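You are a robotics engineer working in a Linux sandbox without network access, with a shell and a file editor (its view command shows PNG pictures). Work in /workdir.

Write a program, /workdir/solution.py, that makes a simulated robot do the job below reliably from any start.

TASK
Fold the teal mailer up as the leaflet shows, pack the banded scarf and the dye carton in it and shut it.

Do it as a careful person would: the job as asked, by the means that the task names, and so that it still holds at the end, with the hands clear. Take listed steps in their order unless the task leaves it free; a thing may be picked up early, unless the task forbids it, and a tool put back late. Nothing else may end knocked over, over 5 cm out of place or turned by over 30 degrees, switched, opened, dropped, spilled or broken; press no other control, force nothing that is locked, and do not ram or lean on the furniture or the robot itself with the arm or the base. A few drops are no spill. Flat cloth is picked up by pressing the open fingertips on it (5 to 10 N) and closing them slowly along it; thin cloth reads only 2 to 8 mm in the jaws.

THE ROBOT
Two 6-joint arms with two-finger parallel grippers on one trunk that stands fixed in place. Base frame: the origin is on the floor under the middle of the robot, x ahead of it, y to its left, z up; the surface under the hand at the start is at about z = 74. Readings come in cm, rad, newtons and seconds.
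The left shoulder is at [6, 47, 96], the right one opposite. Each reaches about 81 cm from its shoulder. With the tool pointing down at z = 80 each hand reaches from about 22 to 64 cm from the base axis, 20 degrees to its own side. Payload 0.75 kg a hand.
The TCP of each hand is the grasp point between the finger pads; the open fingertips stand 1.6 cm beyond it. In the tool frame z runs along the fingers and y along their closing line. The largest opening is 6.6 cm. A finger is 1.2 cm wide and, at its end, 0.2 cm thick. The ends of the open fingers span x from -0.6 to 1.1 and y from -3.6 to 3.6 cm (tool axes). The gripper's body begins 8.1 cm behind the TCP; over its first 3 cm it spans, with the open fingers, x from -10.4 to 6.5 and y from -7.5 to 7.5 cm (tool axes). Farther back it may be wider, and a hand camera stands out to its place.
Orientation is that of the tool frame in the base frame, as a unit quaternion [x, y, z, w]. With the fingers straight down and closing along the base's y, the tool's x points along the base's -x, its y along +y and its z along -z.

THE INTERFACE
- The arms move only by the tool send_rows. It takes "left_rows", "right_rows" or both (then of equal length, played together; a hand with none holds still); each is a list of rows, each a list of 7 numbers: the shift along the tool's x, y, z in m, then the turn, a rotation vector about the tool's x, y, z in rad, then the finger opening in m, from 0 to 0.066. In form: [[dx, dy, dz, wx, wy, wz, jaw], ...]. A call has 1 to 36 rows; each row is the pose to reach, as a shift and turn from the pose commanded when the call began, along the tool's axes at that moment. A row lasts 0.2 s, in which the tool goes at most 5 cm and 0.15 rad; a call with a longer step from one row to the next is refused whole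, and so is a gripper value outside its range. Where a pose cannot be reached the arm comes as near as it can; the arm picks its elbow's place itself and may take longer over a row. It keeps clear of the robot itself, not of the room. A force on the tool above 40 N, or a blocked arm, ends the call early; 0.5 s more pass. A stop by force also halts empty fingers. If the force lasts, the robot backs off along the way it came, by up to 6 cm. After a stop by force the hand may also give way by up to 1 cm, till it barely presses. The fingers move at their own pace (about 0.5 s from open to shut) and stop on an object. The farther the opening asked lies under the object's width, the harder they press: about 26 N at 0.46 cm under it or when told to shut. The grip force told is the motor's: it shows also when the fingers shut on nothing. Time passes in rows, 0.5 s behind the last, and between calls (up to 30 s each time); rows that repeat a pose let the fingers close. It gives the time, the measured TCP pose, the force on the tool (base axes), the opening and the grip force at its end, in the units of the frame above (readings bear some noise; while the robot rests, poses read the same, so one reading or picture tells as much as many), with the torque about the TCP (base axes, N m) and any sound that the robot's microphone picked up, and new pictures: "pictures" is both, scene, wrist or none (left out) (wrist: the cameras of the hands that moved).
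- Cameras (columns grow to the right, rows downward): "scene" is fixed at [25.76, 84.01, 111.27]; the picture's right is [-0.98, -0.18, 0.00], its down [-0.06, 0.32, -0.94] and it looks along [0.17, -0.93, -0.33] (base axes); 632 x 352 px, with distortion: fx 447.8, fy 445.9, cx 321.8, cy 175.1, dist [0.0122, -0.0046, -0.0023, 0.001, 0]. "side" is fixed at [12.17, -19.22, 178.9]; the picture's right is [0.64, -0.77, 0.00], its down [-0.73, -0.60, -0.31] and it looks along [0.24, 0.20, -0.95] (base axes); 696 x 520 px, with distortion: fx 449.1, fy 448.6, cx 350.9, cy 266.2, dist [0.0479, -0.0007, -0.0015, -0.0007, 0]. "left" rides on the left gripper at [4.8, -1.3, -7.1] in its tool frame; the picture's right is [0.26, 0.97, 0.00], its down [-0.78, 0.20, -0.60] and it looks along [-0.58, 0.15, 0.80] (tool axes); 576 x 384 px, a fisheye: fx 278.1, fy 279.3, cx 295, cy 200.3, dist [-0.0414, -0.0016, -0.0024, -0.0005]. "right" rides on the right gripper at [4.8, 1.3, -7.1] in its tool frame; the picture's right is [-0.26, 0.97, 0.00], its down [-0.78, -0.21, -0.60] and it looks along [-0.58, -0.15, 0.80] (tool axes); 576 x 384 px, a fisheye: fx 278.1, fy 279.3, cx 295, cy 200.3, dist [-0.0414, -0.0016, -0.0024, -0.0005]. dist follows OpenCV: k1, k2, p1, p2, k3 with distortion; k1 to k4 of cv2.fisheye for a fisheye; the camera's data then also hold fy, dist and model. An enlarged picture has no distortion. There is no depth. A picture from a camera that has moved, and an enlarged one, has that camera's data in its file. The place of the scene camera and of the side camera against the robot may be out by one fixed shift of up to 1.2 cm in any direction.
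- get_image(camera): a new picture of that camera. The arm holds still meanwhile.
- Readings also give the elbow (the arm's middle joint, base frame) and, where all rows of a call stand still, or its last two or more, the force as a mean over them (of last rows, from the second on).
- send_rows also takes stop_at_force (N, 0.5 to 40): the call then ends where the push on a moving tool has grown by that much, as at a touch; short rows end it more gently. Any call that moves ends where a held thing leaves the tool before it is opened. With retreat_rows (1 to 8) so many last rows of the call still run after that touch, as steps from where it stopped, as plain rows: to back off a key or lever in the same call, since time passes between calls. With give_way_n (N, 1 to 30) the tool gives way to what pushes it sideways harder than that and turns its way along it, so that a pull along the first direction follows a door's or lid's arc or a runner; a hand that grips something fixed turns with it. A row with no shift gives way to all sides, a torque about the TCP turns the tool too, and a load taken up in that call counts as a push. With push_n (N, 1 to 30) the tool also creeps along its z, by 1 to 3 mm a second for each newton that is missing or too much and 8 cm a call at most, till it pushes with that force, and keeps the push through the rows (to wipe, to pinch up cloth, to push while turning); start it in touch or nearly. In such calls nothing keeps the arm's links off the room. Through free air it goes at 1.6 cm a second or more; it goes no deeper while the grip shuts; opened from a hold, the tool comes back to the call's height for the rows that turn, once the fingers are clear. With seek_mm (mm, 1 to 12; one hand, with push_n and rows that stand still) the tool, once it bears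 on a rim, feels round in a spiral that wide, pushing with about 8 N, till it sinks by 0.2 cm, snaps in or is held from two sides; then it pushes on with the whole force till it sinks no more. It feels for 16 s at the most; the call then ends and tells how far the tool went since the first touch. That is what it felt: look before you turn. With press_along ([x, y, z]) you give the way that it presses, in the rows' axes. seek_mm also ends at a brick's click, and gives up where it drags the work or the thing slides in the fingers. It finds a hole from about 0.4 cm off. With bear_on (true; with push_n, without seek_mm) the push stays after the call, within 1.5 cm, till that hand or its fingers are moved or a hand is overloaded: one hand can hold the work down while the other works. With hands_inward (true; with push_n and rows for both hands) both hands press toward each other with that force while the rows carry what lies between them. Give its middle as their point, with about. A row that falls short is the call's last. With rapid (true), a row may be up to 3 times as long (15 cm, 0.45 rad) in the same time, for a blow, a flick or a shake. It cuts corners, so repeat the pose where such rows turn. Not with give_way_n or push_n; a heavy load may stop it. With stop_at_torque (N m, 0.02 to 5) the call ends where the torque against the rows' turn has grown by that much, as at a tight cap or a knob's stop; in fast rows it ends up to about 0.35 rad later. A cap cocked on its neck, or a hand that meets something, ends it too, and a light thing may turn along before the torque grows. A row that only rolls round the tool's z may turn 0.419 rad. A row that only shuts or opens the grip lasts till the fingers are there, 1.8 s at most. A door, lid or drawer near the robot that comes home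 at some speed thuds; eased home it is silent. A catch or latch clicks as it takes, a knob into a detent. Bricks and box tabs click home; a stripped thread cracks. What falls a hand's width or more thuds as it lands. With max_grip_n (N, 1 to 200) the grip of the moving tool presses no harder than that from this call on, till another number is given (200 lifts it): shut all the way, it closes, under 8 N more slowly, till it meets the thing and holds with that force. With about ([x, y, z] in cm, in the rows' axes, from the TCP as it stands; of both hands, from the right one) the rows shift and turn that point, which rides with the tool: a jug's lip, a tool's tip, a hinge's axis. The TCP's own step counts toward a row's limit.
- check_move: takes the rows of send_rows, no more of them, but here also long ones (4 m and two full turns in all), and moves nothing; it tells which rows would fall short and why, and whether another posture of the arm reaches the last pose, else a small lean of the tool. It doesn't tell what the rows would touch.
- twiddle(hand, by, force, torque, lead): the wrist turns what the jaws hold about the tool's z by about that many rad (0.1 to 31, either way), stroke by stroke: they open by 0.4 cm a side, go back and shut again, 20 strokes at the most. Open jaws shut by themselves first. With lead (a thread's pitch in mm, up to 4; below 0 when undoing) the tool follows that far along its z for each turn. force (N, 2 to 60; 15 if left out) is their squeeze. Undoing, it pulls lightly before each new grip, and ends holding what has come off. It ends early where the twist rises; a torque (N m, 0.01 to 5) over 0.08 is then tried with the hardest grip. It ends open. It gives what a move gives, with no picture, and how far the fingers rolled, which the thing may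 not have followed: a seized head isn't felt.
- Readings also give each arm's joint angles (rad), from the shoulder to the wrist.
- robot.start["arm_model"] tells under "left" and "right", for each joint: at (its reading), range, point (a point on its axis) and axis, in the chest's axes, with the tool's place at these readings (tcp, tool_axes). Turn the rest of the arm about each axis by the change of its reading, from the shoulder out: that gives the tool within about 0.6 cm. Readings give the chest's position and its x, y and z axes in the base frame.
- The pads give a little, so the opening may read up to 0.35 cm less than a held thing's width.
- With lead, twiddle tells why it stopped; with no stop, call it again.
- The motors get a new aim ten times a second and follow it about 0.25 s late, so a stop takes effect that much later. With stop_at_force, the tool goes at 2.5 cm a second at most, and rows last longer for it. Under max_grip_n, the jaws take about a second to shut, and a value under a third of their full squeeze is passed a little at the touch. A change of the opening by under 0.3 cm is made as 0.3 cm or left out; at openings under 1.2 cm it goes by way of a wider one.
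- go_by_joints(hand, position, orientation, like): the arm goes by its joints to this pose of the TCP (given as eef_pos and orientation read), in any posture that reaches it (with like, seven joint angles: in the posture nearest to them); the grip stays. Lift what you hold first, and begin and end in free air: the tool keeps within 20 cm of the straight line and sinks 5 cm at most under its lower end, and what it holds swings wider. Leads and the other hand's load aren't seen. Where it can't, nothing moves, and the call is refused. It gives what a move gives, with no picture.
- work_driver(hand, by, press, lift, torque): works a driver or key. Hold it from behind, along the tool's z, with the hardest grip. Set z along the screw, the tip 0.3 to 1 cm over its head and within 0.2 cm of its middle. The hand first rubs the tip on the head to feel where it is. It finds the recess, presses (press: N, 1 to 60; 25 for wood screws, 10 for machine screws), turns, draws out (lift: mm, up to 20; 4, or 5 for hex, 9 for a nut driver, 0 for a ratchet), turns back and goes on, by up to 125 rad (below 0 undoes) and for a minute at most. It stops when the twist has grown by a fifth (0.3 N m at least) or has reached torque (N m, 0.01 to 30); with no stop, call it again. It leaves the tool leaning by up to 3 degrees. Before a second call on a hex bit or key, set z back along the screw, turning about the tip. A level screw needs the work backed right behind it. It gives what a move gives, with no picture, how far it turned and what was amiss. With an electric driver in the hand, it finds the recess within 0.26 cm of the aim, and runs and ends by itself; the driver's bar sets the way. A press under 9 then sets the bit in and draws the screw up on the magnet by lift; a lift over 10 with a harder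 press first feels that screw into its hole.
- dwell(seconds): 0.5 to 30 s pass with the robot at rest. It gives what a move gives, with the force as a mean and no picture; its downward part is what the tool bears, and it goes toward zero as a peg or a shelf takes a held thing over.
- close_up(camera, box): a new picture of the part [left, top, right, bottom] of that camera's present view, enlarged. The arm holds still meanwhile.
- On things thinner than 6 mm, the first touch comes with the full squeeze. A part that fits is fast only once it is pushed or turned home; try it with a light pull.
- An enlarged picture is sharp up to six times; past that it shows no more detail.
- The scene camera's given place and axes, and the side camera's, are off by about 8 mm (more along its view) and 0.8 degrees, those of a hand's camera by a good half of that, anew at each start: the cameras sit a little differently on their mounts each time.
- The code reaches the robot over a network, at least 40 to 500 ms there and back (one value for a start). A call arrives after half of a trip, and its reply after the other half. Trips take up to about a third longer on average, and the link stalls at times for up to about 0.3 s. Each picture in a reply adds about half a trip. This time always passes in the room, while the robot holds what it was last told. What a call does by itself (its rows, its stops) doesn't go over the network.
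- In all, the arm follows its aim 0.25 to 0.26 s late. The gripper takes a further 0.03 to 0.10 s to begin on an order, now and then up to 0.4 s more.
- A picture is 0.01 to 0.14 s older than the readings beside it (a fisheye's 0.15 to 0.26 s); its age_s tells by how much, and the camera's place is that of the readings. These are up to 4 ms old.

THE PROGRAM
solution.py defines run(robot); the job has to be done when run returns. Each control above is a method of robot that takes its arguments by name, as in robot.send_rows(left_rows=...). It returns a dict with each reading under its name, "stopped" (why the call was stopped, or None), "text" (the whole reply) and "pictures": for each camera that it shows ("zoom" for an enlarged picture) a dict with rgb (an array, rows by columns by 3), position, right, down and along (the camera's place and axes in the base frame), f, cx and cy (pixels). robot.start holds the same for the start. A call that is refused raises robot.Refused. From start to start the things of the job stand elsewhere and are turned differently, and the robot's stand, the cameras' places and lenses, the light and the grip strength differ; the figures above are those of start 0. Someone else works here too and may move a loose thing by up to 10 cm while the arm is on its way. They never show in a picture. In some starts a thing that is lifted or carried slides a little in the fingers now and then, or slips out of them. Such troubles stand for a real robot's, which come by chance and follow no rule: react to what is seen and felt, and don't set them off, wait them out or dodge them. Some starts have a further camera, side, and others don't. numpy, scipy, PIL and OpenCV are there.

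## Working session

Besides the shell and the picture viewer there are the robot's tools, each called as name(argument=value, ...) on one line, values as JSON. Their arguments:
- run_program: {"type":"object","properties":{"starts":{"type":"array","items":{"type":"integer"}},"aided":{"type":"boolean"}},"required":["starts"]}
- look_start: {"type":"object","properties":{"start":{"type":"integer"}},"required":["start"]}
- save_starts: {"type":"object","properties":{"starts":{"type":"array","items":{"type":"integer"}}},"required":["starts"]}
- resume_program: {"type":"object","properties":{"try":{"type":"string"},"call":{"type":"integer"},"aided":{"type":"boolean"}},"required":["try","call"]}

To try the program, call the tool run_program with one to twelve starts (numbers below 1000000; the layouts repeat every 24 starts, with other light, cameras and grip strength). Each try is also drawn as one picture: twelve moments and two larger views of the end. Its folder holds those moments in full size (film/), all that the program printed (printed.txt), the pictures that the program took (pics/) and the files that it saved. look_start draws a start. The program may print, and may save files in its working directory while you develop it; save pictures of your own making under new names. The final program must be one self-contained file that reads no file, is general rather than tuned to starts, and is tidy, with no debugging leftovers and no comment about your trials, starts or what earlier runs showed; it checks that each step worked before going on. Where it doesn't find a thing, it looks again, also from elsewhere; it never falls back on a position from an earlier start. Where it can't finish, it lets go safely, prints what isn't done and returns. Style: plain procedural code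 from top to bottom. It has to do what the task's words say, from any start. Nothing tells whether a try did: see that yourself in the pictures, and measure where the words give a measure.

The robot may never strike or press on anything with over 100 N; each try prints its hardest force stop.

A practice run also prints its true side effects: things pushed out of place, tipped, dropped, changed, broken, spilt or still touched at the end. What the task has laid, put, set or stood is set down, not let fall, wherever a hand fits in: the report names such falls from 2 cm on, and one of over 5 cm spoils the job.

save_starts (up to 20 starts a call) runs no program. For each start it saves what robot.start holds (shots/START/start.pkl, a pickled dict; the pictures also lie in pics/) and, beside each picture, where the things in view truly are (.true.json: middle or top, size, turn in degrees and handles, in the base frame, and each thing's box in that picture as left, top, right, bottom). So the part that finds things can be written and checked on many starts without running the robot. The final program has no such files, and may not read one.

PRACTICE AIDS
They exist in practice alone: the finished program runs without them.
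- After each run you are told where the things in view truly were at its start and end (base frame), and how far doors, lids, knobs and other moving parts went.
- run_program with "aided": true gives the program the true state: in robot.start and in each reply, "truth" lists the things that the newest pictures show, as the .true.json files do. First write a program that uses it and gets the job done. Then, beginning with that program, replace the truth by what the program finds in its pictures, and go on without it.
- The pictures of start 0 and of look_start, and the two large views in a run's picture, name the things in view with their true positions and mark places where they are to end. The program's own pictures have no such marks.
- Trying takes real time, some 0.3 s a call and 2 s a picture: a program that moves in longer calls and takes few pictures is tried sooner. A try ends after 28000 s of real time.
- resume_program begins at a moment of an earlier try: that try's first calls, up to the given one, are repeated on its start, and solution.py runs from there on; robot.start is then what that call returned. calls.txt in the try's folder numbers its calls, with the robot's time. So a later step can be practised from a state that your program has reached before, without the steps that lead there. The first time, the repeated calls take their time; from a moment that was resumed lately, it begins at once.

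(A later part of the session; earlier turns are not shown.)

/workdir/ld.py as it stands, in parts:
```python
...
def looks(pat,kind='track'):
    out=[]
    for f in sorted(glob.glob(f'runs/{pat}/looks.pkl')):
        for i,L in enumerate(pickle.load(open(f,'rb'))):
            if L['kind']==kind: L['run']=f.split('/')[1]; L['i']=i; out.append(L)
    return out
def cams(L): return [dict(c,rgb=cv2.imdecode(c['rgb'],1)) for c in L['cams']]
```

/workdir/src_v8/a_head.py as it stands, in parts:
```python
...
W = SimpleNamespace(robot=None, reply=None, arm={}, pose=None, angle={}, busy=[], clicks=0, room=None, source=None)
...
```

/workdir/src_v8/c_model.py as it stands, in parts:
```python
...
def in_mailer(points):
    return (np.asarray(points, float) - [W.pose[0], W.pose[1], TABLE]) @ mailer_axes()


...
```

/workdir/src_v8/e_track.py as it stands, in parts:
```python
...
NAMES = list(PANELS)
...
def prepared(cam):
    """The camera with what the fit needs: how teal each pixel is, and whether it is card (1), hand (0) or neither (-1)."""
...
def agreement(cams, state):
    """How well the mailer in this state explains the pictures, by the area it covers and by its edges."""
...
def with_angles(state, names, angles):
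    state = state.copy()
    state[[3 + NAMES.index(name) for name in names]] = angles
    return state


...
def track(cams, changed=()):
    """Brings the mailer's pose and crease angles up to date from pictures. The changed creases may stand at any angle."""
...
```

```bash
cd /workdir; cat src/g_stage.py src/h_find.py src/i_pack.py
```

```text
# ---------------------------------------------------------------- getting ready, and keeping the mailer in reach

VIEWS = (((-14, 2, 14), (30, 5, 90)), ((-10, -2, 9), (-20, 25, 40)), ((-14, 2, 8), (90, 25, 30)), ((-13, -3, 9), (-35, 28, -20)),
         ((-13, -2, 7), (-20, 30, 70)), ((-13, 2, 7), (30, 10, 10)), ((-14, 0, 6), (100, 20, 80)))
CELLS = np.stack(np.meshgrid(np.arange(0, 80, 0.25), np.arange(-70, 70, 0.25), indexing="ij"), -1)


def overhead(x, y, height, tilt=0, facing=0):
    """A pose in the base frame, with the open fingertips at x, y and the camera facing that azimuth."""
    rot = leaning(facing, tilt, facing)
    return Pose(np.array([x, y, TABLE + height]) - rot @ fingertip(OPEN, 0), rot, OPEN)


def find_blank():
    """Looks over the table from several places until the flat blank is in view."""
    for left, right in ((24, -12), (38, -2), (8, -28)):
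        fly(left=[overhead(36, left, 26, -5, -50)], right=[overhead(36, right, 26, -5, 50)])
        W.pose, score = search_pose(pictures(*HANDS))
        for hand in HANDS:
            fit_mount(hand)
        if score > 0.45:
            return
    raise Stuck("the teal mailer is not to be seen")


def calibrate(views):
    """Learns the joints' offsets and the blank's pose from views of the blank; begins again if they disagree."""
    for _ in range(3):
        seen = []
        for point, lean in views:
            fly(**{hand: [viewpoint(hand, point, lean)] for hand in HANDS})
            seen += filter(None, map(sight_blank, HANDS, pictures(*HANDS)))
            counts = [sum(view[0] == hand for view in seen) for hand in HANDS]
            error = fit_arms(seen) if min(counts) else np.inf
        if min(counts) >= 2 and error < 0.25:
            return
        find_blank()
    raise Stuck("the hands cannot be placed against the mailer")


def survey(*places):
    """Pictures of the table from above, with the right hand at each of these y and the left hand beside it."""
    cams = []
    for y in places:
        fly(left=[overhead(33, y + 44, 26, -10)], right=[overhead(33, y, 26, -10)])
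        cams += pictures(*HANDS)
    return cams


def map_table(cams):
    """For each cell of the table, how far it is to the nearest thing other than the mailer."""
    votes = np.zeros(CELLS.shape[:2])
    for cam in cams:
        taken = np.where(np.logical_or(*colours(cam)), -1.0, cam["rgb"].max(2) > 70)
        votes += pick(taken, project(cam, np.dstack([CELLS, np.full(votes.shape, TABLE + 0.6)])))
    beside = (np.abs(in_mailer(np.dstack([CELLS, votes]))[..., :2]) > (10, 7)).any(2)
    things = cv2.morphologyEx(np.uint8((votes > 0) & (CELLS[..., 0] > 27) & beside), cv2.MORPH_OPEN, np.ones((5, 5)))
    things = cv2.morphologyEx(things, cv2.MORPH_CLOSE, np.ones((17, 17)))
    W.room = (cv2.distanceTransform(1 - things, cv2.DIST_L2, 5) - cv2.distanceTransform(things, cv2.DIST_L2, 5)) / 4


def crowding(points, pose, margin=1.2):
    """How far the worst of these points of the mailer's frame comes nearer than margin to other things."""
    return max(0, margin - sample(W.room, 4 * (in_world(points, pose)[:, :2] - CELLS[0, 0])[:, ::-1]).min())


def footprint():
    """Points along the edges of the mailer's panels that are low enough to meet things on the table."""
    points = folded({name: np.vstack([np.linspace([*a, 0], [*b, 0], 8) for a, b in zip(p[3], p[3][1:] + p[3][:1])])
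                     for name, p in PANELS.items()}, W.angle)
    return points[points[:, 2] < 3.2]


def best_stage(yaw, points):
    """The pose of the mailer nearest to where both hands work best, with the table free at these points of its frame."""
    poses = [np.array([x, y, np.radians(yaw + d)]) for x in (36.5, 35.5) for y in np.arange(6, 23.0) for d in (0, -5, 5)]
    return min(poses, key=lambda p: 10 * crowding(points, p) + p[1] + abs(p[0] - 36.5) + 0.6 * abs(np.degrees(p[2]) - yaw))


def next_leg(goal):
    """The end of the first straight slide on a way to goal that keeps clear of other things."""
    points, change = footprint(), pose_change(goal, W.pose)
    margin = 2.5 - crowding(points, goal, 2.5)

    def cost(via):
        legs = np.vstack([np.linspace(W.pose, via, 8)[1:], np.linspace(via, W.pose + change, 8)[1:]])
        detour = np.linalg.norm((via - W.pose) * [1, 1, 15]) + np.linalg.norm((W.pose + change - via) * [1, 1, 15])
        return sum(crowding(points, pose, margin) ** 2 for pose in legs) + 0.3 * detour + 1.5 * (via != W.pose + change).any()
    vias = [W.pose + change] + [np.array([x, y, W.pose[2] + part * change[2]]) for x in range(31, 42, 2) for y in range(6, 27, 3)
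                                for part in (0, 0.5, 1)]
    step = min((via for via in vias if np.abs((via - W.pose) * [1, 1, 15]).max() > 0.7), key=cost) - W.pose
    return W.pose + step / np.ceil(abs(step[2]) / 0.6 + 1e-9)


def drag_blank(goal):
    """Presses the fingertips of both hands on panels that lie flat, and slides the mailer to goal."""
    if max(W.angle.values()) < 20:
        points = np.vstack([SURFACE[name] for name in PANELS if name.endswith(("inner", "ear", "wing", "tuck"))])
    else:
        points = np.array([(s * x, 0, HALF) for s in (-1, 1) for x in (17.5, 19, 20.5)])
    places = {}
    for hand in HANDS:
        ideal = 37, (W.pose[1] + goal[1]) / 2 - 21 * SIDE[hand]
        misses = [np.linalg.norm(in_world(points, pose)[:, :2] - ideal, axis=1) for pose in (W.pose, goal)]
        places[hand] = points[np.maximum(*misses).argmin()]

    def at(hand, pose, height, down=0, pull=0):
        point = in_world([*places[hand][:2], 0.4 + height], pose)
        way = in_world(places[hand], goal) - in_world(places[hand])
        dx, dy, _ = point - W.arm[hand].point[0]
        away = np.degrees(np.arctan2(dy, dx))
        rot = leaning(away, np.clip(np.hypot(dx, dy) - 36, 0, 35), away)
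        return Pose(point - rot @ fingertip(0, 0), rot, 0, pull * way / max(np.linalg.norm(way), 0.5) - down * UP)
    fly(**{hand: [at(hand, W.pose, 10), at(hand, W.pose, 2)] for hand in HANDS})
    play({hand: [at(hand, W.pose, 0.5)] for hand in HANDS}, speed=0.7, free=True)
    play({hand: [at(hand, W.pose, 0), at(hand, W.pose, 0, 4)] for hand in HANDS}, speed=0.4)
    play({hand: [at(hand, pose, 0, 4, 2.5) for pose in np.linspace(W.pose, goal, 5)[[0, 0, 1, 2, 3, 4]]] for hand in HANDS},
         speed=0.45, hold=2, push_n=8, press_along=unit(sum(-arm.goal[1][2] for arm in W.arm.values())).tolist())
    for arm in W.arm.values():
        arm.lost = True
    play({hand: [at(hand, goal, 0), at(hand, goal, 3)] for hand in HANDS}, speed=1.5)
    play({hand: [at(hand, goal, 12)] for hand in HANDS})
    W.pose = goal


def slide_box(goal):
    """Takes the box by its front wall and slides it to goal."""
    hand = "left" if W.pose[1] + goal[1] > 16 else "right"
    pinch_front_wall(hand, 0)
    go(hand, *[carried(present(hand), pose) for pose in np.linspace(W.pose, goal, 5)[1:]], speed=0.8, spin=0.04, hold=2)
    W.pose = goal
    free_front_wall(hand)


def stage(yaw, reach, slack=(1.8, 2.2, 0.11)):
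    """Slides the mailer to where the next step can be done, with the table free to reach cm on its right."""
    for _ in range(8):
        points = np.vstack([footprint(), [(reach, y, 0) for y in range(-7, 8)], [(reach - 3, y, 0) for y in range(-12, 13)]])
        goal = best_stage(yaw, points)
        if ((np.abs(pose_change(goal, W.pose)) < slack).all() and W.pose[1] < 23
                and crowding(points, W.pose) < crowding(points, goal) + 0.9):
            return
        flat = max(W.angle[hand + " outer"] + W.angle[hand + " inner"] for hand in HANDS) < 12
        try:
            (drag_blank if flat else slide_box)(next_leg(goal))
        except Blocked:
            back_off()
        look(*HANDS)
    raise Stuck("the mailer does not slide into reach")


# ---------------------------------------------------------------- finding the goods
# A thing's place is the middle of its top face and the way of its length: x, y, z, yaw.

Goods = namedtuple("Goods", "name length width height pale")      # pale: where, along its length, its top is pale
SCARF = Goods("banded scarf", 11.3, 5.3, 1.9, (-1.97, 1.97))
CARTON = Goods("dye carton", 9.0, 5.2, 1.8, (-2.3, 4.5))


def markings(goods, cam):
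    """Which pixels show the scarf's blue and purple or the carton's yellow, and how pale each pixel is."""
    r, g, b = cv2.split(cv2.GaussianBlur(cam["rgb"].astype(np.float32), (0, 0), 0.8))
    if goods is SCARF:
        return (b > 1.3 * g) & (b - np.minimum(r, g) > 30), b / 200
    return (r + b < 1.67 * g) & (r > 0.95 * g) & (g > 70), b / 200


def search_thing(goods, cams):
    """The place on the table at which the pictures best show the thing's markings, and how well they do."""
    cells = np.dstack([CELLS[60:260], np.full(CELLS[60:260].shape[:2], TABLE + 2.5)])
    coloured, pale = np.float32(np.max([[pick(image, project(cam, cells)) for image in markings(goods, cam)] for cam in cams], 0))
    dx, dy = np.mgrid[-30:31, -30:31] / 4
    found = []
    for yaw in np.radians(np.arange(0, 360, 10)):
        u, v = dx * np.cos(yaw) + dy * np.sin(yaw), dy * np.cos(yaw) - dx * np.sin(yaw)
        beyond = np.maximum(np.abs(u) - goods.length / 2, np.abs(v) - goods.width / 2)
        on_pale = (goods.pale[0] < u) & (u < goods.pale[1])
        ends, middle, ring = (zone / zone.sum() for zone in ((beyond < 0) & ~on_pale, (beyond < 0) & on_pale, (0 < beyond) & (beyond < 1)))
        match = cv2.filter2D(coloured, -1, ends - middle - ring)
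        score = match * (1 + cv2.filter2D(pale, -1, middle - ring))
        found.append((score.max(), *cells.reshape(-1, 3)[score.argmax()], yaw))
    return np.array(max(found)[1:]), max(found)[0]


def fit_thing(goods, cams, place):
    """Moves the place until the outline of the thing's top, and that of its pale part, lie on edges in the pictures."""
    lines = [(u, v, 1, 0) for u in {-goods.length / 2, *goods.pale, goods.length / 2} for v in np.linspace(-2.3, 2.3, 15)]
    lines += [(u * goods.length, s * goods.width / 2, 0, 1) for s in (-1, 1) for u in np.linspace(-0.47, 0.47, 30)]
    points, normals = (np.insert(a, 2, 0, 1) for a in np.hsplit(np.array(lines), 2))
    points = points + np.multiply.outer([[0.07, 0.2, 0.45], [-0.07, -0.2, -0.45]], normals)
    images = [(prepared(cam)["known"], *cv2.split(cv2.GaussianBlur(cam["rgb"].astype(np.float32), (0, 0), 1.0))) for cam in cams]

    def cost(x):
        total = 0
        for cam, (known, *channels) in zip(cams, images):
            uv = project(cam, points @ turn(x[3] * UP).T + x[:3])
            step = np.linalg.norm([np.subtract(*sample(channel, uv)) for channel in channels], axis=0)
            total -= np.mean(np.where(sample(known, uv).min(0) > 0, np.tanh(step / 70), 0.3), axis=1) @ [2, 1, 1]
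        return total + 0.01 * (x[2] - place[2]) ** 2
    starts = [place + [*turn(place[3] * UP) @ [u, v, 0], 0] for u in (0, -1, 1, -2, 2) for v in (-0.3, 0.3)]
    return min((minimize(cost, x, method="Nelder-Mead", options=dict(
        initial_simplex=np.vstack([x, x + np.diag([0.4, 0.4, 0.6, 0.08])]), xatol=0.01, fatol=1e-3)) for x in starts),
        key=lambda fit: fit.fun).x


def find_thing(goods, cams):
    """The thing's place, or None if the pictures do not show it."""
    place, score = search_thing(goods, cams)
    if score < 0.2:
        return None
    return fit_thing(goods, [cam for cam in cams if pick(markings(goods, cam)[1], project(cam, place[:3])) > 0.3] or cams, place)


# ---------------------------------------------------------------- packing

GRIP_DEPTH = 1.1


def over_thing(place, lean, height, jaw, ahead=-1.0):
    """The right hand's pose with the fingertips height over a thing's top. The lean is an azimuth and a tilt."""
    rot = leaning(*lean, lean[0] + 180)
    return Pose(place[:3] + about(UP, lean[0]) @ [ahead, 0, height] - rot @ fingertip(jaw, 0), rot, jaw)


def strain(pose):
    """How ill a pose suits the right arm's joints."""
    q, miss, twist = posture(W.arm["right"], pose)
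    return 30 * miss + 0.4 * twist + 0.5 * max(0, np.degrees(q[1]) - 63) + 0.3 * abs(q[5])


def nearness(pose):
    """How far the hand's body comes too near to the mailer, or to the robot's own bench."""
    card = (in_world(folded(SURFACE, W.angle)) - pose.p) @ pose.rot
    gap = np.linalg.norm(np.maximum(np.abs(card - [-2, 0, -14]) - [8.5, 7.5, 6], 0), axis=1).min()
    x, _, z = pose.p + pose.rot @ [-10.4, 0, -9]
    return max(0, 3 - gap) + max(0, min(21 - x, TABLE + 12 - z))


def best_lean(place):
    """The lean along the thing's length that suits the hand both where the thing lies and in the box."""
    in_box = {tilt: strain(spot("right", (-1.7, 0, 1), (0, tilt, 180), 0)) + tilt / 10 for tilt in (11, 16, 21, 26)}

    def cost(lean):
        pose = over_thing(place, lean, -GRIP_DEPTH, OPEN)
        return in_box[lean[1]] + 2 * strain(pose) + 2 * nearness(pose)
    return min(((np.degrees(place[3]) + flip, tilt) for flip in (0, 180) for tilt in in_box), key=cost)


def take_thing(goods, place):
    """Looks at the thing from close by, grips it across its width and lifts it. Gives how it sits in the hand."""
    for _ in range(4):
        lean = best_lean(place)
        fly(right=[over_thing(place, lean, 10, OPEN), over_thing(place, lean, 4, OPEN, 0.5)])
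        before, place = place, find_thing(goods, pictures("right"))
        if place is None:
            break
        turned = (np.degrees(place[3]) - lean[0] + 90) % 180 - 90
        if np.linalg.norm(place[:2] - before[:2]) < 1.5 and abs(turned) < 10:
            lean = lean[0] + turned, lean[1]
            go("right", over_thing(place, lean, 0.7, OPEN), speed=0.8, free=True)
            go("right", over_thing(place, lean, -GRIP_DEPTH, OPEN), speed=0.5, hold=1)
            go("right", over_thing(place, lean, -GRIP_DEPTH, 0), hold=6, max_grip_n=12)
            if abs(W.reply["right_grip_width"] - goods.width) > 0.7:
                break
            (p, rot), W.source = W.arm["right"].goal, present("right")
            go("right", over_thing(place, lean, 2, 0), speed=0.8, carrying=True)
            return (place[:3] - p) @ rot, turn(place[3] * UP)[:, 0] @ rot, lean[1]
    raise Blocked(f"the hand misses the {goods.name}")


def put_thing(goods, floor, middle, axis, tilt):
    """Carries the thing over the side wall, sees how it sits in the jaws and sets it down at the height floor."""
    def at(x, y, bottom, jaw=0):
        return spot("right", (x, y, bottom + goods.height - GRIP_DEPTH), (0, tilt, 180), jaw)
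    clear, loose = at(-26, -3.5, 4), goods.width + 0.6
    play({"right": flight("right", clear._replace(rot=W.arm["right"].goal[1]), clear)}, speed=2, spin=0.1, free=True, carrying=True)
    go("right", at(-18.5, -3, 7.8), at(-1.7, -3, 7.8), speed=1.5, free=True, carrying=True)
    cams, (p, rot) = pictures("right"), tool_pose("right")
    place = fit_thing(goods, cams, np.r_[p + rot @ middle, np.arctan2(*(rot @ axis)[1::-1])])
    x = np.clip(in_mailer(place[:3])[0] - 0.7, -2.5, 2.5) - 1.7
    if abs(W.reply["right_grip_width"] - goods.width) > 1:
        raise Blocked(f"the {goods.name} has slipped out")
    y = -0.15 * floor - 0.1
    go("right", at(x, -1.4, 7.4), at(x, -1.4, 5), at(x, y, floor), speed=0.6, hold=2, carrying=True)
    if tool_pose("right")[0][2] > W.arm["right"].goal[0][2] + 1.7:
        raise Blocked(f"the {goods.name} catches on the box")
    go("right", at(x, y, floor, loose), hold=4)
    go("right", at(x, -0.9, 4.5, loose), at(x, -1.4, 7, loose), at(x, -3, 8.5, OPEN), speed=0.7, max_grip_n=200)
    fly(right=[spot("right", (-16, -4, 16), (0, 8, 90), OPEN)])


def put_back():
    """Carries what the right hand holds back to where it lay, low over the table."""
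    p, rot = W.arm["right"].goal
    if in_mailer(p)[0] < 20:
        x = in_mailer(p)[0]
        go("right", *[Pose(in_world(k), rot, 0) for k in ((x, -1.4, 8), (x, -3, 10.5), (20, -3, 10.5), (27, -3.5, 6.5))], speed=1.2)
    play({"right": flight("right", shifted(W.source, 3 * UP))}, speed=2, spin=0.1)
    go("right", W.source, speed=0.5)


def seek_thing(goods):
    """Looks over the table, from more places if need be, and notes anew where it is free."""
    cams = survey(-28, -12)
    map_table(cams)
    place = find_thing(goods, cams)
    if place is None:
        place = find_thing(goods, survey(2, -42))
    if place is None:
        raise Stuck(f"the {goods.name} is not to be seen")
    return place


def pack(goods, floor):
    """Puts the thing in the box, again if need be, until it is seen there."""
    for _ in range(5):
        place = seek_thing(goods)
        try:
            stage(-88, 14.5)
            hold_side_wall("left", 10)
            look_while_held("right")
            put_thing(goods, floor, *take_thing(goods, place))
            let_go("left")
        except Blocked:
            back_off()
        place = find_thing(goods, look(*HANDS))
        if place is not None and (np.abs(in_mailer(place[:3])[:2]) < (7, 4.5)).all():
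            return
    raise Stuck(f"the {goods.name} does not get into the box")
```

```bash
cd /workdir; for r in 082_start65 082_start68 079_start52 079_start57; do echo == $r; grep -n -i "wing\|shut_box\|STATE pack" runs/$r/log.txt | cut -c1-200; done
```

```text
== 082_start65
63:[1154] STATE pack_goods real 1753
64:[1170] step/shut_box/fold_wing/look_while_held (36.8,6.1,-89) 
65:[1219] step/shut_box (36.7,5.9,-88) rw=94
66:[1235] step/shut_box/fold_wing/look_while_held (36.7,5.8,-88) 
67:[1284] step/shut_box (36.4,5.9,-86) lw=70
68:[1299] step/shut_box/fold_wing/look_while_held (36.4,5.9,-86) 
69:[1347] step/shut_box (36.2,6.0,-84) lw=62
70:[1362] step/shut_box/fold_wing/look_while_held (36.2,5.9,-84) 
71:[1411] step/shut_box (36.1,6.1,-84) lw=91
72:[1427] step/shut_box/fold_tuck/look_while_held (36.1,5.9,-84) 
73:[1465] step/shut_box (36.2,6.0,-84) tuck=58
74:[1480] step/shut_box/shut_lid/look_while_held (36.2,5.9,-84) 
75:[1521] step/shut_box (35.9,5.9,-83) lid=91 tuck=78
76:[1521] STATE shut_box real 2386
== 082_start68
59:[1248] STATE pack_goods real 1875
60:[1265] step/shut_box/fold_wing/look_while_held (36.5,6.1,-88) 
61:[1316] step/shut_box (36.6,6.1,-88) ro=83 rt=77 rw=64
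62:[1334] step/shut_box/fold_wing/look_while_held (36.6,6.3,-88) 
63:[1385] step/shut_box (36.5,6.1,-88) ro=89 rw=92
64:[1402] step/shut_box/fold_wing/look_while_held (36.5,5.7,-87) rt=90
65:[1454] step/shut_box (36.2,6.2,-86) lw=91
66:[1471] step/shut_box/fold_tuck/look_while_held (36.3,5.9,-85) 
67:[1511] step/shut_box (36.2,6.1,-86) tuck=57
68:[1528] step/shut_box/shut_lid/look_while_held (36.3,5.7,-86) 
69:[1570] step/shut_box (36.2,6.1,94) lid=89 tuck=69
70:[1570] STATE shut_box real 2435
== 079_start52
71:[1389] STATE pack_goods real 2403
73:[1420] shut_box/stage (36.6,6.8,-88) 
74:[1436] shut_box/fold_wing/look_while_held (36.9,7.5,-88) 
75:[1486] shut_box (36.7,6.8,-87) back=90 lo=83 lt=76 rw=97
76:[1504] shut_box/fold_wing/look_while_held (36.9,6.6,-87) 
77:[1554] shut_box (36.5,6.5,-86) lw=72
78:[1572] shut_box/fold_wing/look_while_held (36.6,6.4,-85) 
79:[1623] shut_box (36.5,6.6,-86) lo=84 lw=63
80:[1641] shut_box/fold_wing/look_while_held (36.6,6.2,-85) 
81:[1692] shut_box (36.4,6.1,-86) tuck=3 lw=87
82:[1708] shut_box/fold_tuck/look_while_held (36.4,5.9,-85) 
83:[1745] shut_box (36.5,5.9,-86) tuck=58 lo=85 lt=76
84:[1761] shut_box/shut_lid/look_while_held (36.5,6.1,-85) 
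85:[1802] shut_box (36.4,6.4,-84) lid=89 tuck=87 lo=84
86:[1802] STATE shut_box real 3092
== 079_start57
66:[1188] STATE pack_goods real 2163
67:[1204] shut_box/fold_wing/look_while_held (36.3,8.6,-88) 
68:[1252] shut_box (36.4,8.2,-88) rw=95
70:[1282] shut_box/stage (36.3,6.2,-87) 
71:[1298] shut_box/fold_wing/look_while_held (36.3,5.9,-87) 
72:[1345] shut_box (36.1,6.1,-85) lw=66
73:[1361] shut_box/fold_wing/look_while_held (36.1,5.9,-85) 
74:[1408] shut_box (35.9,6.3,-84) lw=92
75:[1424] shut_box/fold_tuck/look_while_held (35.9,6.2,-84) 
76:[1460] shut_box (36.0,6.2,-84) tuck=56
77:[1476] shut_box/shut_lid/look_while_held (35.9,6.2,-84) 
78:[1515] shut_box (35.9,6.3,-83) lid=91 tuck=78
79:[1515] STATE shut_box real 2710
```

```bash
cd /workdir; cat lg.py; python3 lg.py 082_start65 1235 1412 left | cut -c1-220
```

```text
"""python3 lg.py run first last : per-call tip miss (mailer frame), force"""
import pickle,sys,glob,numpy as np
np.set_printoptions(precision=1,suppress=True,linewidth=200)
L=pickle.load(open(glob.glob('runs/'+sys.argv[1]+'*/log.pkl')[0],'rb')); a,b=map(float,sys.argv[2:4]); hands=sys.argv[4:] or ['left','right']
for e in L:
    r=e['reply']
    if not a<=r['clock']<=b: continue
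    c,s=np.cos(e['pose'][2]),np.sin(e['pose'][2]); R=np.array([[c,-s,0],[s,c,0],[0,0,1]]); o=f"{r['clock']:.0f} {' '.join(e['where'].split()[-2:]):34s}"
    for h in hands:
        A=e['arms'][h]; t=np.array([0.38,0,1.6]); g=A['goal'][0]+A['goal'][1]@t; n=A['now'][0]+A['now'][1]@t
        o+=f" {h[0]} at {(n-[*e['pose'][:2],74])@R} miss {(n-g)@R} F {(np.array(r[h+'_force'])@R).round().astype(int)}"+(f" g {r[h+'_grip_width']}/{r[h+'_finger_force']} q {np.degrees(A['q']).round().astype(int)}" if len(hands)==1 else '')
    print(o)
1236 fold_wing:1158 fly:297             l at [-12.5   5.5  17.8] miss [-0.1 -0.3 -0.2] F [-8 -9 -3] g 5.0/0.0 q [ 38  22  84   4  75 -48]
1238 shut_box:1626 fold_wing:1159       l at [-12.4   5.6  13.7] miss [-0.  -0.1 -0.3] F [1 1 5] g 5.0/0.1 q [ 38  25  87   3  69 -49]
1239 shut_box:1626 fold_wing:1160       l at [-12.4   5.7  13.6] miss [-0.  -0.1 -0.4] F [1 3 5] g 0.22/24.8 q [ 38  25  87   3  69 -49]
1246 shut_box:1626 fold_wing:1161       l at [-4.9  4.1 13.8] miss [-0.5  0.2 -0.2] F [-12  -8  -1] g 0.32/24.5 q [ 45  32  74   3  75 114]
1267 fold_wing:1162 wait:826            l at [-4.9  4.3 13.9] miss [-0.5  0.5 -0.1] F [-5 -3  2] g 0.36/25.1 q [ 45  32  74   3  75 115]
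1270 shut_box:1626 fold_wing:1163       l at [-8.1  1.7 14. ] miss [-0.3  0.3 -0. ] F [10 10  0] g 0.22/24.9 q [44 25 87  3 69 56]
1272 shut_box:1626 fold_wing:1164       l at [-8.1  1.6 14. ] miss [-0.4  0.2 -0. ] F [ 2  2 -4] g 2.99/0.0 q [44 25 87  4 69 56]
1274 shut_box:1626 fold_wing:1165       l at [-18.   -0.8  18.9] miss [-0.   0.2 -0.1] F [8 8 1] g 2.99/0.0 q [ 37   6 105   4  70  33]
1275 fold_wing:1166 let_go:853          l at [-18.2  -0.8  18.9] miss [-0.2  0.2 -0.1] F [9 8 0] g 2.99/0.0 q [ 37   6 105   4  70  32]
1276 fold_wing:1166 let_go:854          l at [-18.2  -0.8  18.9] miss [-0.2  0.2 -0.1] F [7 8 0] g 2.99/0.0 q [ 37   6 105   4  70  32]
1283 look:807 fly:297                   l at [-18.1  -1.1  18. ] miss [-0.1 -0.1  0. ] F [7 8 0] g 6.59/0.0 q [ 34   3 111  11  62 -53]
1284 look:808 pictures:517              l at [-18.1  -1.1  18. ] miss [-0.1 -0.1  0. ] F [ 5  4 -1] g 6.59/0.1 q [ 34   3 111  11  62 -53]
1293 hold:838 fly:297                   l at [-17.9  -0.4  18.2] miss [-0.1 -0.   0.2] F [ 3  3 -2] g 6.59/0.1 q [ 34   3 111  11  62 -53]
1294 hold_side_wall:849 hold:839        l at [-17.9  -0.4  18.2] miss [-0.1 -0.   0.2] F [ 3  3 -1] g 6.59/0.0 q [ 34   3 111  11  62 -53]
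1296 hold_side_wall:849 hold:840        l at [-17.9  -0.4  18.2] miss [-0.1 -0.   0.2] F [ 3  4 -2] g 6.59/0.0 q [ 34   3 111  11  62 -53]
1298 hold_side_wall:849 hold:841        l at [-17.9  -0.4  18.3] miss [-0.1 -0.   0.3] F [ 2  3 -1] g 6.59/0.0 q [ 34   3 111  11  62 -53]
1298 look:807 fly:297                   l at [-18.  -1.  18.] miss [-0. -0. -0.] F [ 6 10  0] g 6.59/0.1 q [ 35   2 112  11  61 -52]
1299 look:808 pictures:517              l at [-18.1  -1.1  18. ] miss [-0.1 -0.1 -0. ] F [ 6  9 -1] g 6.59/0.0 q [ 35   2 112  11  61 -52]
1302 fold_wing:1158 fly:297             l at [-9.7  1.6 18.1] miss [-0.1  0.   0.1] F [-9 -9 -2] g 5.0/0.1 q [43 19 87  4 74 31]
1304 shut_box:1626 fold_wing:1159       l at [-9.6  1.4 13.9] miss [-0.  -0.1 -0.1] F [1 2 5] g 5.0/0.0 q [44 22 91  4 67 31]
1305 shut_box:1626 fold_wing:1160       l at [-9.7  1.6 13.8] miss [-0.1  0.  -0.2] F [-4 -1  3] g 0.22/25.2 q [44 22 91  3 67 32]
1310 shut_box:1626 fold_wing:1161       l at [-4.4  3.6 13.7] miss [ 0.  -0.2 -0.3] F [-11 -11  -3] g 0.32/25.2 q [ 46  32  76   3  74 116]
1331 fold_wing:1162 wait:826            l at [-4.4  3.7 13.6] miss [ 0.1  0.  -0.3] F [-3 -3  0] g 0.32/25.0 q [ 46  32  76   4  74 117]
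1334 shut_box:1626 fold_wing:1163       l at [-8.   1.3 13.9] miss [-0.2 -0.1 -0.1] F [9 8 0] g 0.22/24.9 q [45 24 88  4 69 59]
1335 shut_box:1626 fold_wing:1164       l at [-8.   1.4 14. ] miss [-0.2  0.   0. ] F [ 5  5 -2] g 2.99/0.0 q [45 24 88  4 69 58]
1337 shut_box:1626 fold_wing:1165       l at [-18.1  -0.9  19. ] miss [-0.1  0.1  0. ] F [8 8 0] g 2.99/0.1 q [ 38   5 106   3  70  35]
1338 fold_wing:1166 let_go:853          l at [-18.1  -0.9  19. ] miss [-0.1  0.1 -0. ] F [ 9  9 -1] g 2.99/0.0 q [ 38   5 106   3  70  35]
1340 fold_wing:1166 let_go:854          l at [-18.2  -0.9  18.9] miss [-0.2  0.1 -0.1] F [ 8  8 -1] g 2.99/0.0 q [ 38   5 106   3  70  35]
1346 look:807 fly:297                   l at [-18.1  -1.   18. ] miss [-0.1 -0.   0. ] F [ 5  7 -1] g 6.59/0.0 q [ 35   2 112  11  62 -51]
1347 look:808 pictures:517              l at [-18.1  -1.   18. ] miss [-0.1 -0.   0. ] F [ 6  6 -2] g 6.59/0.0 q [ 35   2 112  11  62 -51]
1356 hold:838 fly:297                   l at [-18.   -0.   18.2] miss [-0.1  0.   0.2] F [ 4  5 -1] g 6.59/0.2 q [ 35   2 112  11  62 -51]
1358 hold_side_wall:849 hold:839        l at [-18.   -0.   18.2] miss [-0.1  0.   0.2] F [ 4  5 -2] g 6.59/0.1 q [ 35   2 112  11  62 -51]
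1359 hold_side_wall:849 hold:840        l at [-18.   -0.1  18.1] miss [-0.1 -0.   0.1] F [ 3  4 -1] g 6.59/0.1 q [ 35   2 112  11  62 -51]
1360 hold_side_wall:849 hold:841        l at [-18.   -0.1  18.1] miss [-0.1 -0.   0.1] F [ 4  5 -3] g 6.59/0.1 q [ 35   2 112  11  62 -51]
1362 look:807 fly:297                   l at [-18.   -0.9  18.1] miss [-0.   0.1  0.1] F [8 9 0] g 6.59/0.1 q [ 36   1 114  10  61 -48]
1362 look:808 pictures:517              l at [-18.   -0.9  18.1] miss [-0.   0.1  0.1] F [8 9 0] g 6.59/0.0 q [ 36   1 114  10  61 -48]
1365 fold_wing:1158 fly:297             l at [-10.2   2.   18.1] miss [0.  0.  0.1] F [-10  -7  -2] g 5.15/0.1 q [43 19 88  4 74 25]
1367 shut_box:1626 fold_wing:1159       l at [-10.1   2.   14.1] miss [0.  0.  0.1] F [0 1 4] g 5.15/0.1 q [43 21 93  4 67 25]
1368 shut_box:1626 fold_wing:1160       l at [-10.3   2.   13.8] miss [-0.1  0.1 -0.2] F [-6 -4  2] g 0.22/25.2 q [43 21 93  3 67 25]
1373 shut_box:1626 fold_wing:1161       l at [-4.4  3.7 13.7] miss [-0.  -0.2 -0.3] F [-10 -10  -2] g 0.32/24.8 q [ 46  31  77   4  73 118]
1394 fold_wing:1162 wait:826            l at [-4.3  3.9 13.7] miss [ 0.1  0.  -0.3] F [-3 -3  0] g 0.32/24.7 q [ 46  31  77   4  73 119]
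1397 shut_box:1626 fold_wing:1163       l at [-7.9  1.5 13.9] miss [-0.1  0.1 -0.1] F [11  7  1] g 0.22/25.1 q [45 24 89  3 69 61]
1398 shut_box:1626 fold_wing:1164       l at [-7.9  1.6 14. ] miss [-0.2  0.1 -0. ] F [ 5  5 -3] g 2.99/0.1 q [45 24 89  4 69 60]
1400 shut_box:1626 fold_wing:1165       l at [-17.9  -0.9  19. ] miss [0.1 0.1 0. ] F [8 7 0] g 2.99/0.1 q [ 39   4 107   4  69  38]
1402 fold_wing:1166 let_go:853          l at [-18.   -0.9  19. ] miss [-0.   0.1 -0. ] F [ 6  5 -2] g 2.99/0.1 q [ 39   4 107   4  69  38]
1403 fold_wing:1166 let_go:854          l at [-18.   -0.9  19. ] miss [-0.   0.1 -0. ] F [ 6  4 -3] g 2.99/0.0 q [ 39   4 107   4  69  38]
1410 look:807 fly:297                   l at [-18.1  -1.   18. ] miss [-0.1 -0.   0. ] F [ 6  6 -2] g 6.41/0.1 q [ 36   1 114  11  61 -48]
1411 look:808 pictures:517              l at [-18.1  -1.   18. ] miss [-0.1 -0.   0. ] F [ 5  6 -1] g 6.41/0.1 q [ 36   1 114  11  61 -48]
```

```bash
cd /workdir; cat ld.py; cat ends.py; ls runs/082_start65 runs/082_start65/film; ls runs/082_start65/pics | tail -30
```

```text
import pickle,glob,cv2,numpy as np
def looks(pat,kind='track'):
    out=[]
    for f in sorted(glob.glob(f'runs/{pat}/looks.pkl')):
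        for i,L in enumerate(pickle.load(open(f,'rb'))):
            if L['kind']==kind: L['run']=f.split('/')[1]; L['i']=i; out.append(L)
    return out
def cams(L): return [dict(c,rgb=cv2.imdecode(c['rgb'],1)) for c in L['cams']]
"""python3 ends.py PREFIX : the last left and right hand pictures of each try, cropped round the teal"""
import sys,glob,cv2,numpy as np
tiles=[]
for d in sorted(glob.glob(f'runs/{sys.argv[1]}_*'),key=lambda d:int(d.split('start')[1])):
    row=[]
    for cam in ('left','right'):
        f=sorted(glob.glob(f'{d}/pics/*_{cam}.png'),key=lambda f:int(f.split('/')[-1].split('_')[0]))[-1]; im=cv2.imread(f); b,g,r=cv2.split(im.astype(float))
        m=np.uint8((g-r>0.17*(g+r+10))&(b<1.25*g)); n,l,s,c=cv2.connectedComponentsWithStats(cv2.morphologyEx(m,cv2.MORPH_CLOSE,np.ones((7,7)))); x,y=c[1+s[1:,4].argmax()].astype(int)
        t=np.pad(im,((100,100),(100,100),(0,0)))[y+5:y+195,x+5:x+195]; t=cv2.resize(np.uint8(255*(t/255.)**0.7),(260,260),interpolation=cv2.INTER_CUBIC)
        cv2.putText(t,d.split('start')[1],(4,20),0,0.7,(0,0,255),2); row.append(t)
    tiles.append(np.hstack(row))
while len(tiles)%3: tiles.append(0*tiles[0])
cv2.imwrite('pics/ends.png',np.vstack([np.hstack(tiles[i:i+3]) for i in range(0,len(tiles),3)]))
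runs/082_start65:
calls.txt
film
film.png
fold_ears.state
fold_sides.state
get_ready.state
log.pkl
log.txt
looks.pkl
pack_goods.state
pics
printed.txt
raise_walls.state
room.npy
shut_box.state
solution.py

runs/082_start65/film:
00_0s.png
01_47s.png
02_105s.png
03_151s.png
04_217s.png
05_304s.png
06_511s.png
07_713s.png
08_888s.png
09_1043s.png
10_1294s.png
11_1521s.png
505_left.json
505_left.png
517_left.json
517_left.png
517_right.json
517_right.png
524_left.json
524_left.png
536_left.json
536_left.png
536_right.json
536_right.png
542_left.json
542_left.png
555_left.json
555_left.png
555_right.json
555_right.png
561_left.json
561_left.png
575_left.json
575_left.png
575_right.json
575_right.png
581_left.json
581_left.png
593_left.json
593_left.png
593_right.json
593_right.png
```

```bash
cd /workdir; cat > wv.py <<'EOF'
import sys,cv2,numpy as np,ld
rows=[]
for run,clocks in [a.split(':') for a in sys.argv[1:]]:
    Ls=ld.looks(run)
    for c in map(float,clocks.split(',')):
        L=min(Ls,key=lambda L:abs(L['clock']-c)); t=[]
        for cam in ld.cams(L):
            im=cam['rgb'][...,::-1]; im=np.uint8(255*(im/255.)**0.7); im=cv2.resize(im[0:330,90:500],None,fx=1.5,fy=1.5,interpolation=cv2.INTER_CUBIC)
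            cv2.putText(im,f"{run} {L['clock']:.0f}",(4,20),0,0.6,(0,0,255),2); t.append(im)
        rows.append(np.hstack((t+[0*t[0]])[:2]))
cv2.imwrite('pics/wv.png',np.vstack(rows))
EOF
python3 wv.py 082_start65:1284,1347,1411
```

```text
(no output)
```

View /workdir/pics/wv.png

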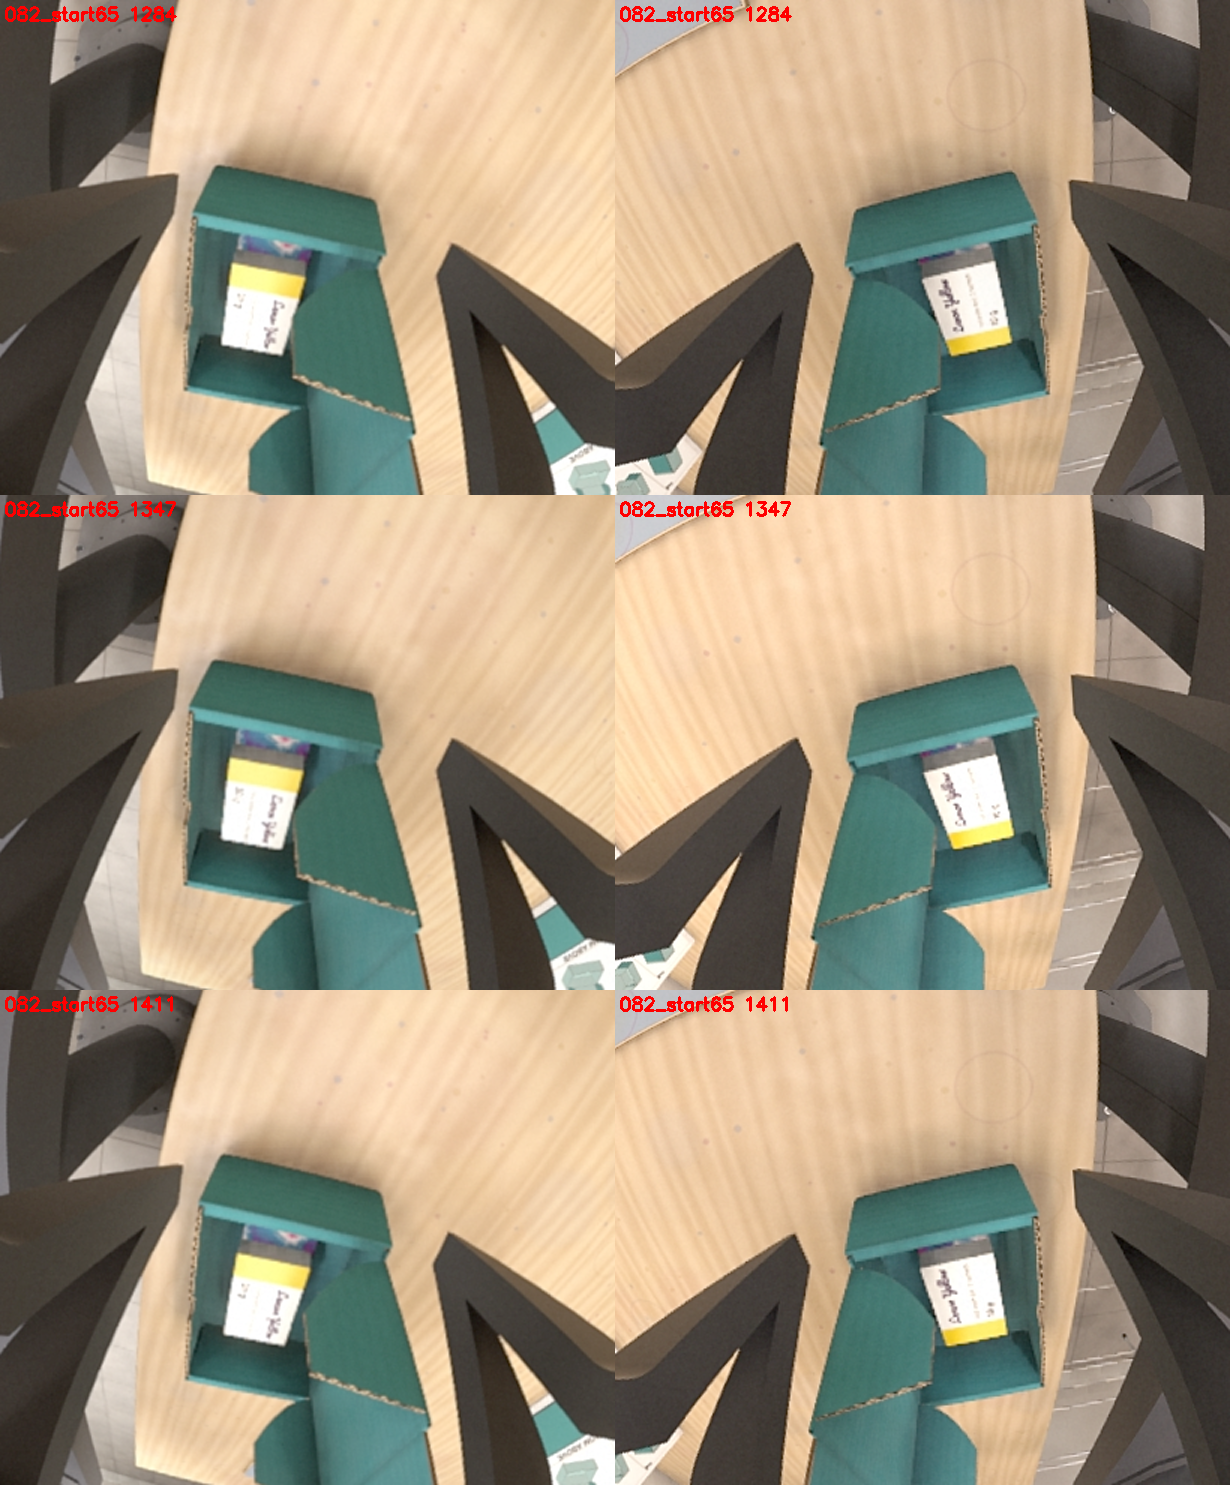

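```bash
cd /workdir; cat > wa.py <<'EOF'
import sys,glob,numpy as np,ld
exec(''.join(open(f).read() for f in sorted(glob.glob('src/[a-w]_*.py'))))
np.set_printoptions(precision=0,suppress=True,linewidth=200)
for run,clocks in [a.split(':') for a in sys.argv[1:]]:
    Ls=ld.looks(run)
    for c in map(float,clocks.split(',')):
        L=min(Ls,key=lambda L:abs(L['clock']-c)); W.pose=L['pose']; W.angle=dict(L['angle']); cams=ld.cams(L); track(cams,L['changed'])
        name=L['changed'][0]; st=np.r_[W.pose,[W.angle[n] for n in NAMES]]; P=[prepared(c) for c in cams]
        print(run,c,name,round(W.angle[name]),'back',round(W.angle['back']),'lid',round(W.angle['lid'],1))
        A=np.arange(55,111,5)
        print('  ',A.astype(float))
        for p in P:
            a=np.array([agreement([p],with_angles(st,[name],x)) for x in A]); print('  ',a-a.max(), in_mailer(p['position']))
EOF
python3 wa.py 082_start65:1219,1284,1347,1411 082_start68:1316,1385 079_start52:1554,1623,1692 079_start57:1345
```

```text
082_start65 1219.0 right wing 94 back 90 lid -5.0
   [ 55.  60.  65.  70.  75.  80.  85.  90.  95. 100. 105. 110.]
   [-38. -29. -18.  -9.  -4.  -1.   0.  -2.  -4. -12. -24. -31.] [-23.  -2.  26.]
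   [-21. -20. -20. -20. -19. -17. -13.  -7.   0.  -5. -10. -11.] [23. -2. 26.]
082_start65 1284.0 left wing 70 back 92 lid -7.5
   [ 55.  60.  65.  70.  75.  80.  85.  90.  95. 100. 105. 110.]
   [-19. -19. -19. -17. -15. -11.  -4.   0.  -8. -12. -13. -14.] [-23.  -2.  26.]
   [-15.  -5.   0.  -3. -10. -16. -21. -25. -30. -34. -37. -46.] [23. -2. 26.]
082_start65 1347.0 left wing 62 back 91 lid -8.1
   [ 55.  60.  65.  70.  75.  80.  85.  90.  95. 100. 105. 110.]
   [-20. -20. -20. -17. -16. -13.  -7.   0.  -8. -12. -14. -15.] [-23.  -1.  26.]
   [ -6.  -0.   0.  -4. -10. -14. -15. -15. -16. -21. -24. -31.] [23. -2. 26.]
082_start65 1411.0 left wing 91 back 91 lid -8.4
   [ 55.  60.  65.  70.  75.  80.  85.  90.  95. 100. 105. 110.]
   [-20. -21. -21. -20. -20. -18.  -7.   0.  -5. -11. -13. -14.] [-23.  -2.  26.]
   [-19.  -8.  -1.   0.  -2.  -5.  -8.  -9. -11. -16. -22. -32.] [24. -2. 26.]
082_start68 1316.0 right wing 64 back 90 lid -4.2
   [ 55.  60.  65.  70.  75.  80.  85.  90.  95. 100. 105. 110.]
   [ -4.   0.  -4. -12. -19. -23. -28. -34. -37. -40. -43. -48.] [-24.  -3.  26.]
   [-20. -20. -20. -18. -17. -14.  -8.   0.  -5. -11. -13. -14.] [24. -2. 26.]
082_start68 1385.0 right wing 92 back 90 lid -4.4
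   [ 55.  60.  65.  70.  75.  80.  85.  90.  95. 100. 105. 110.]
   [-25. -15.  -5.  -1.   0.  -2.  -6.  -8. -11. -18. -28. -35.] [-24.  -2.  26.]
   [-19. -19. -19. -19. -17. -15. -10.   0.  -0.  -7. -10. -12.] [23. -2. 26.]
079_start52 1554.0 left wing 72 back 91 lid -5.7
   [ 55.  60.  65.  70.  75.  80.  85.  90.  95. 100. 105. 110.]
   [-20. -20. -19. -17. -14. -10.   0.  -4. -11. -13. -15. -16.] [-24.  -1.  25.]
   [-23. -12.  -0.   0.  -2.  -9. -12. -18. -26. -31. -39. -45.] [24. -2. 26.]
079_start52 1623.0 left wing 63 back 92 lid -7.9
   [ 55.  60.  65.  70.  75.  80.  85.  90.  95. 100. 105. 110.]
   [-17. -16. -16. -16. -15. -11.  -2.   0.  -8. -11. -12. -12.] [-23.  -2.  25.]
   [ -9.  -0.   0.  -6. -13. -20. -25. -32. -34. -36. -40. -46.] [24. -2. 26.]
079_start52 1692.0 left wing 87 back 90 lid -6.4
   [ 55.  60.  65.  70.  75.  80.  85.  90.  95. 100. 105. 110.]
   [-18. -18. -18. -17. -16. -12.  -1.   0.  -9. -12. -13. -14.] [-24.  -2.  25.]
   [-20.  -7.   0.  -1.  -4.  -9. -15. -18. -24. -29. -38. -44.] [24. -2. 25.]
079_start57 1345.0 left wing 66 back 92 lid -6.8
   [ 55.  60.  65.  70.  75.  80.  85.  90.  95. 100. 105. 110.]
   [-20. -20. -17. -17. -16. -14. -12.  -2.   0.  -4.  -8.  -9.] [-24.  -1.  27.]
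   [-16.  -5.  -0.   0.  -3.  -9. -13. -16. -23. -28. -34. -42.] [24. -3. 27.]
```

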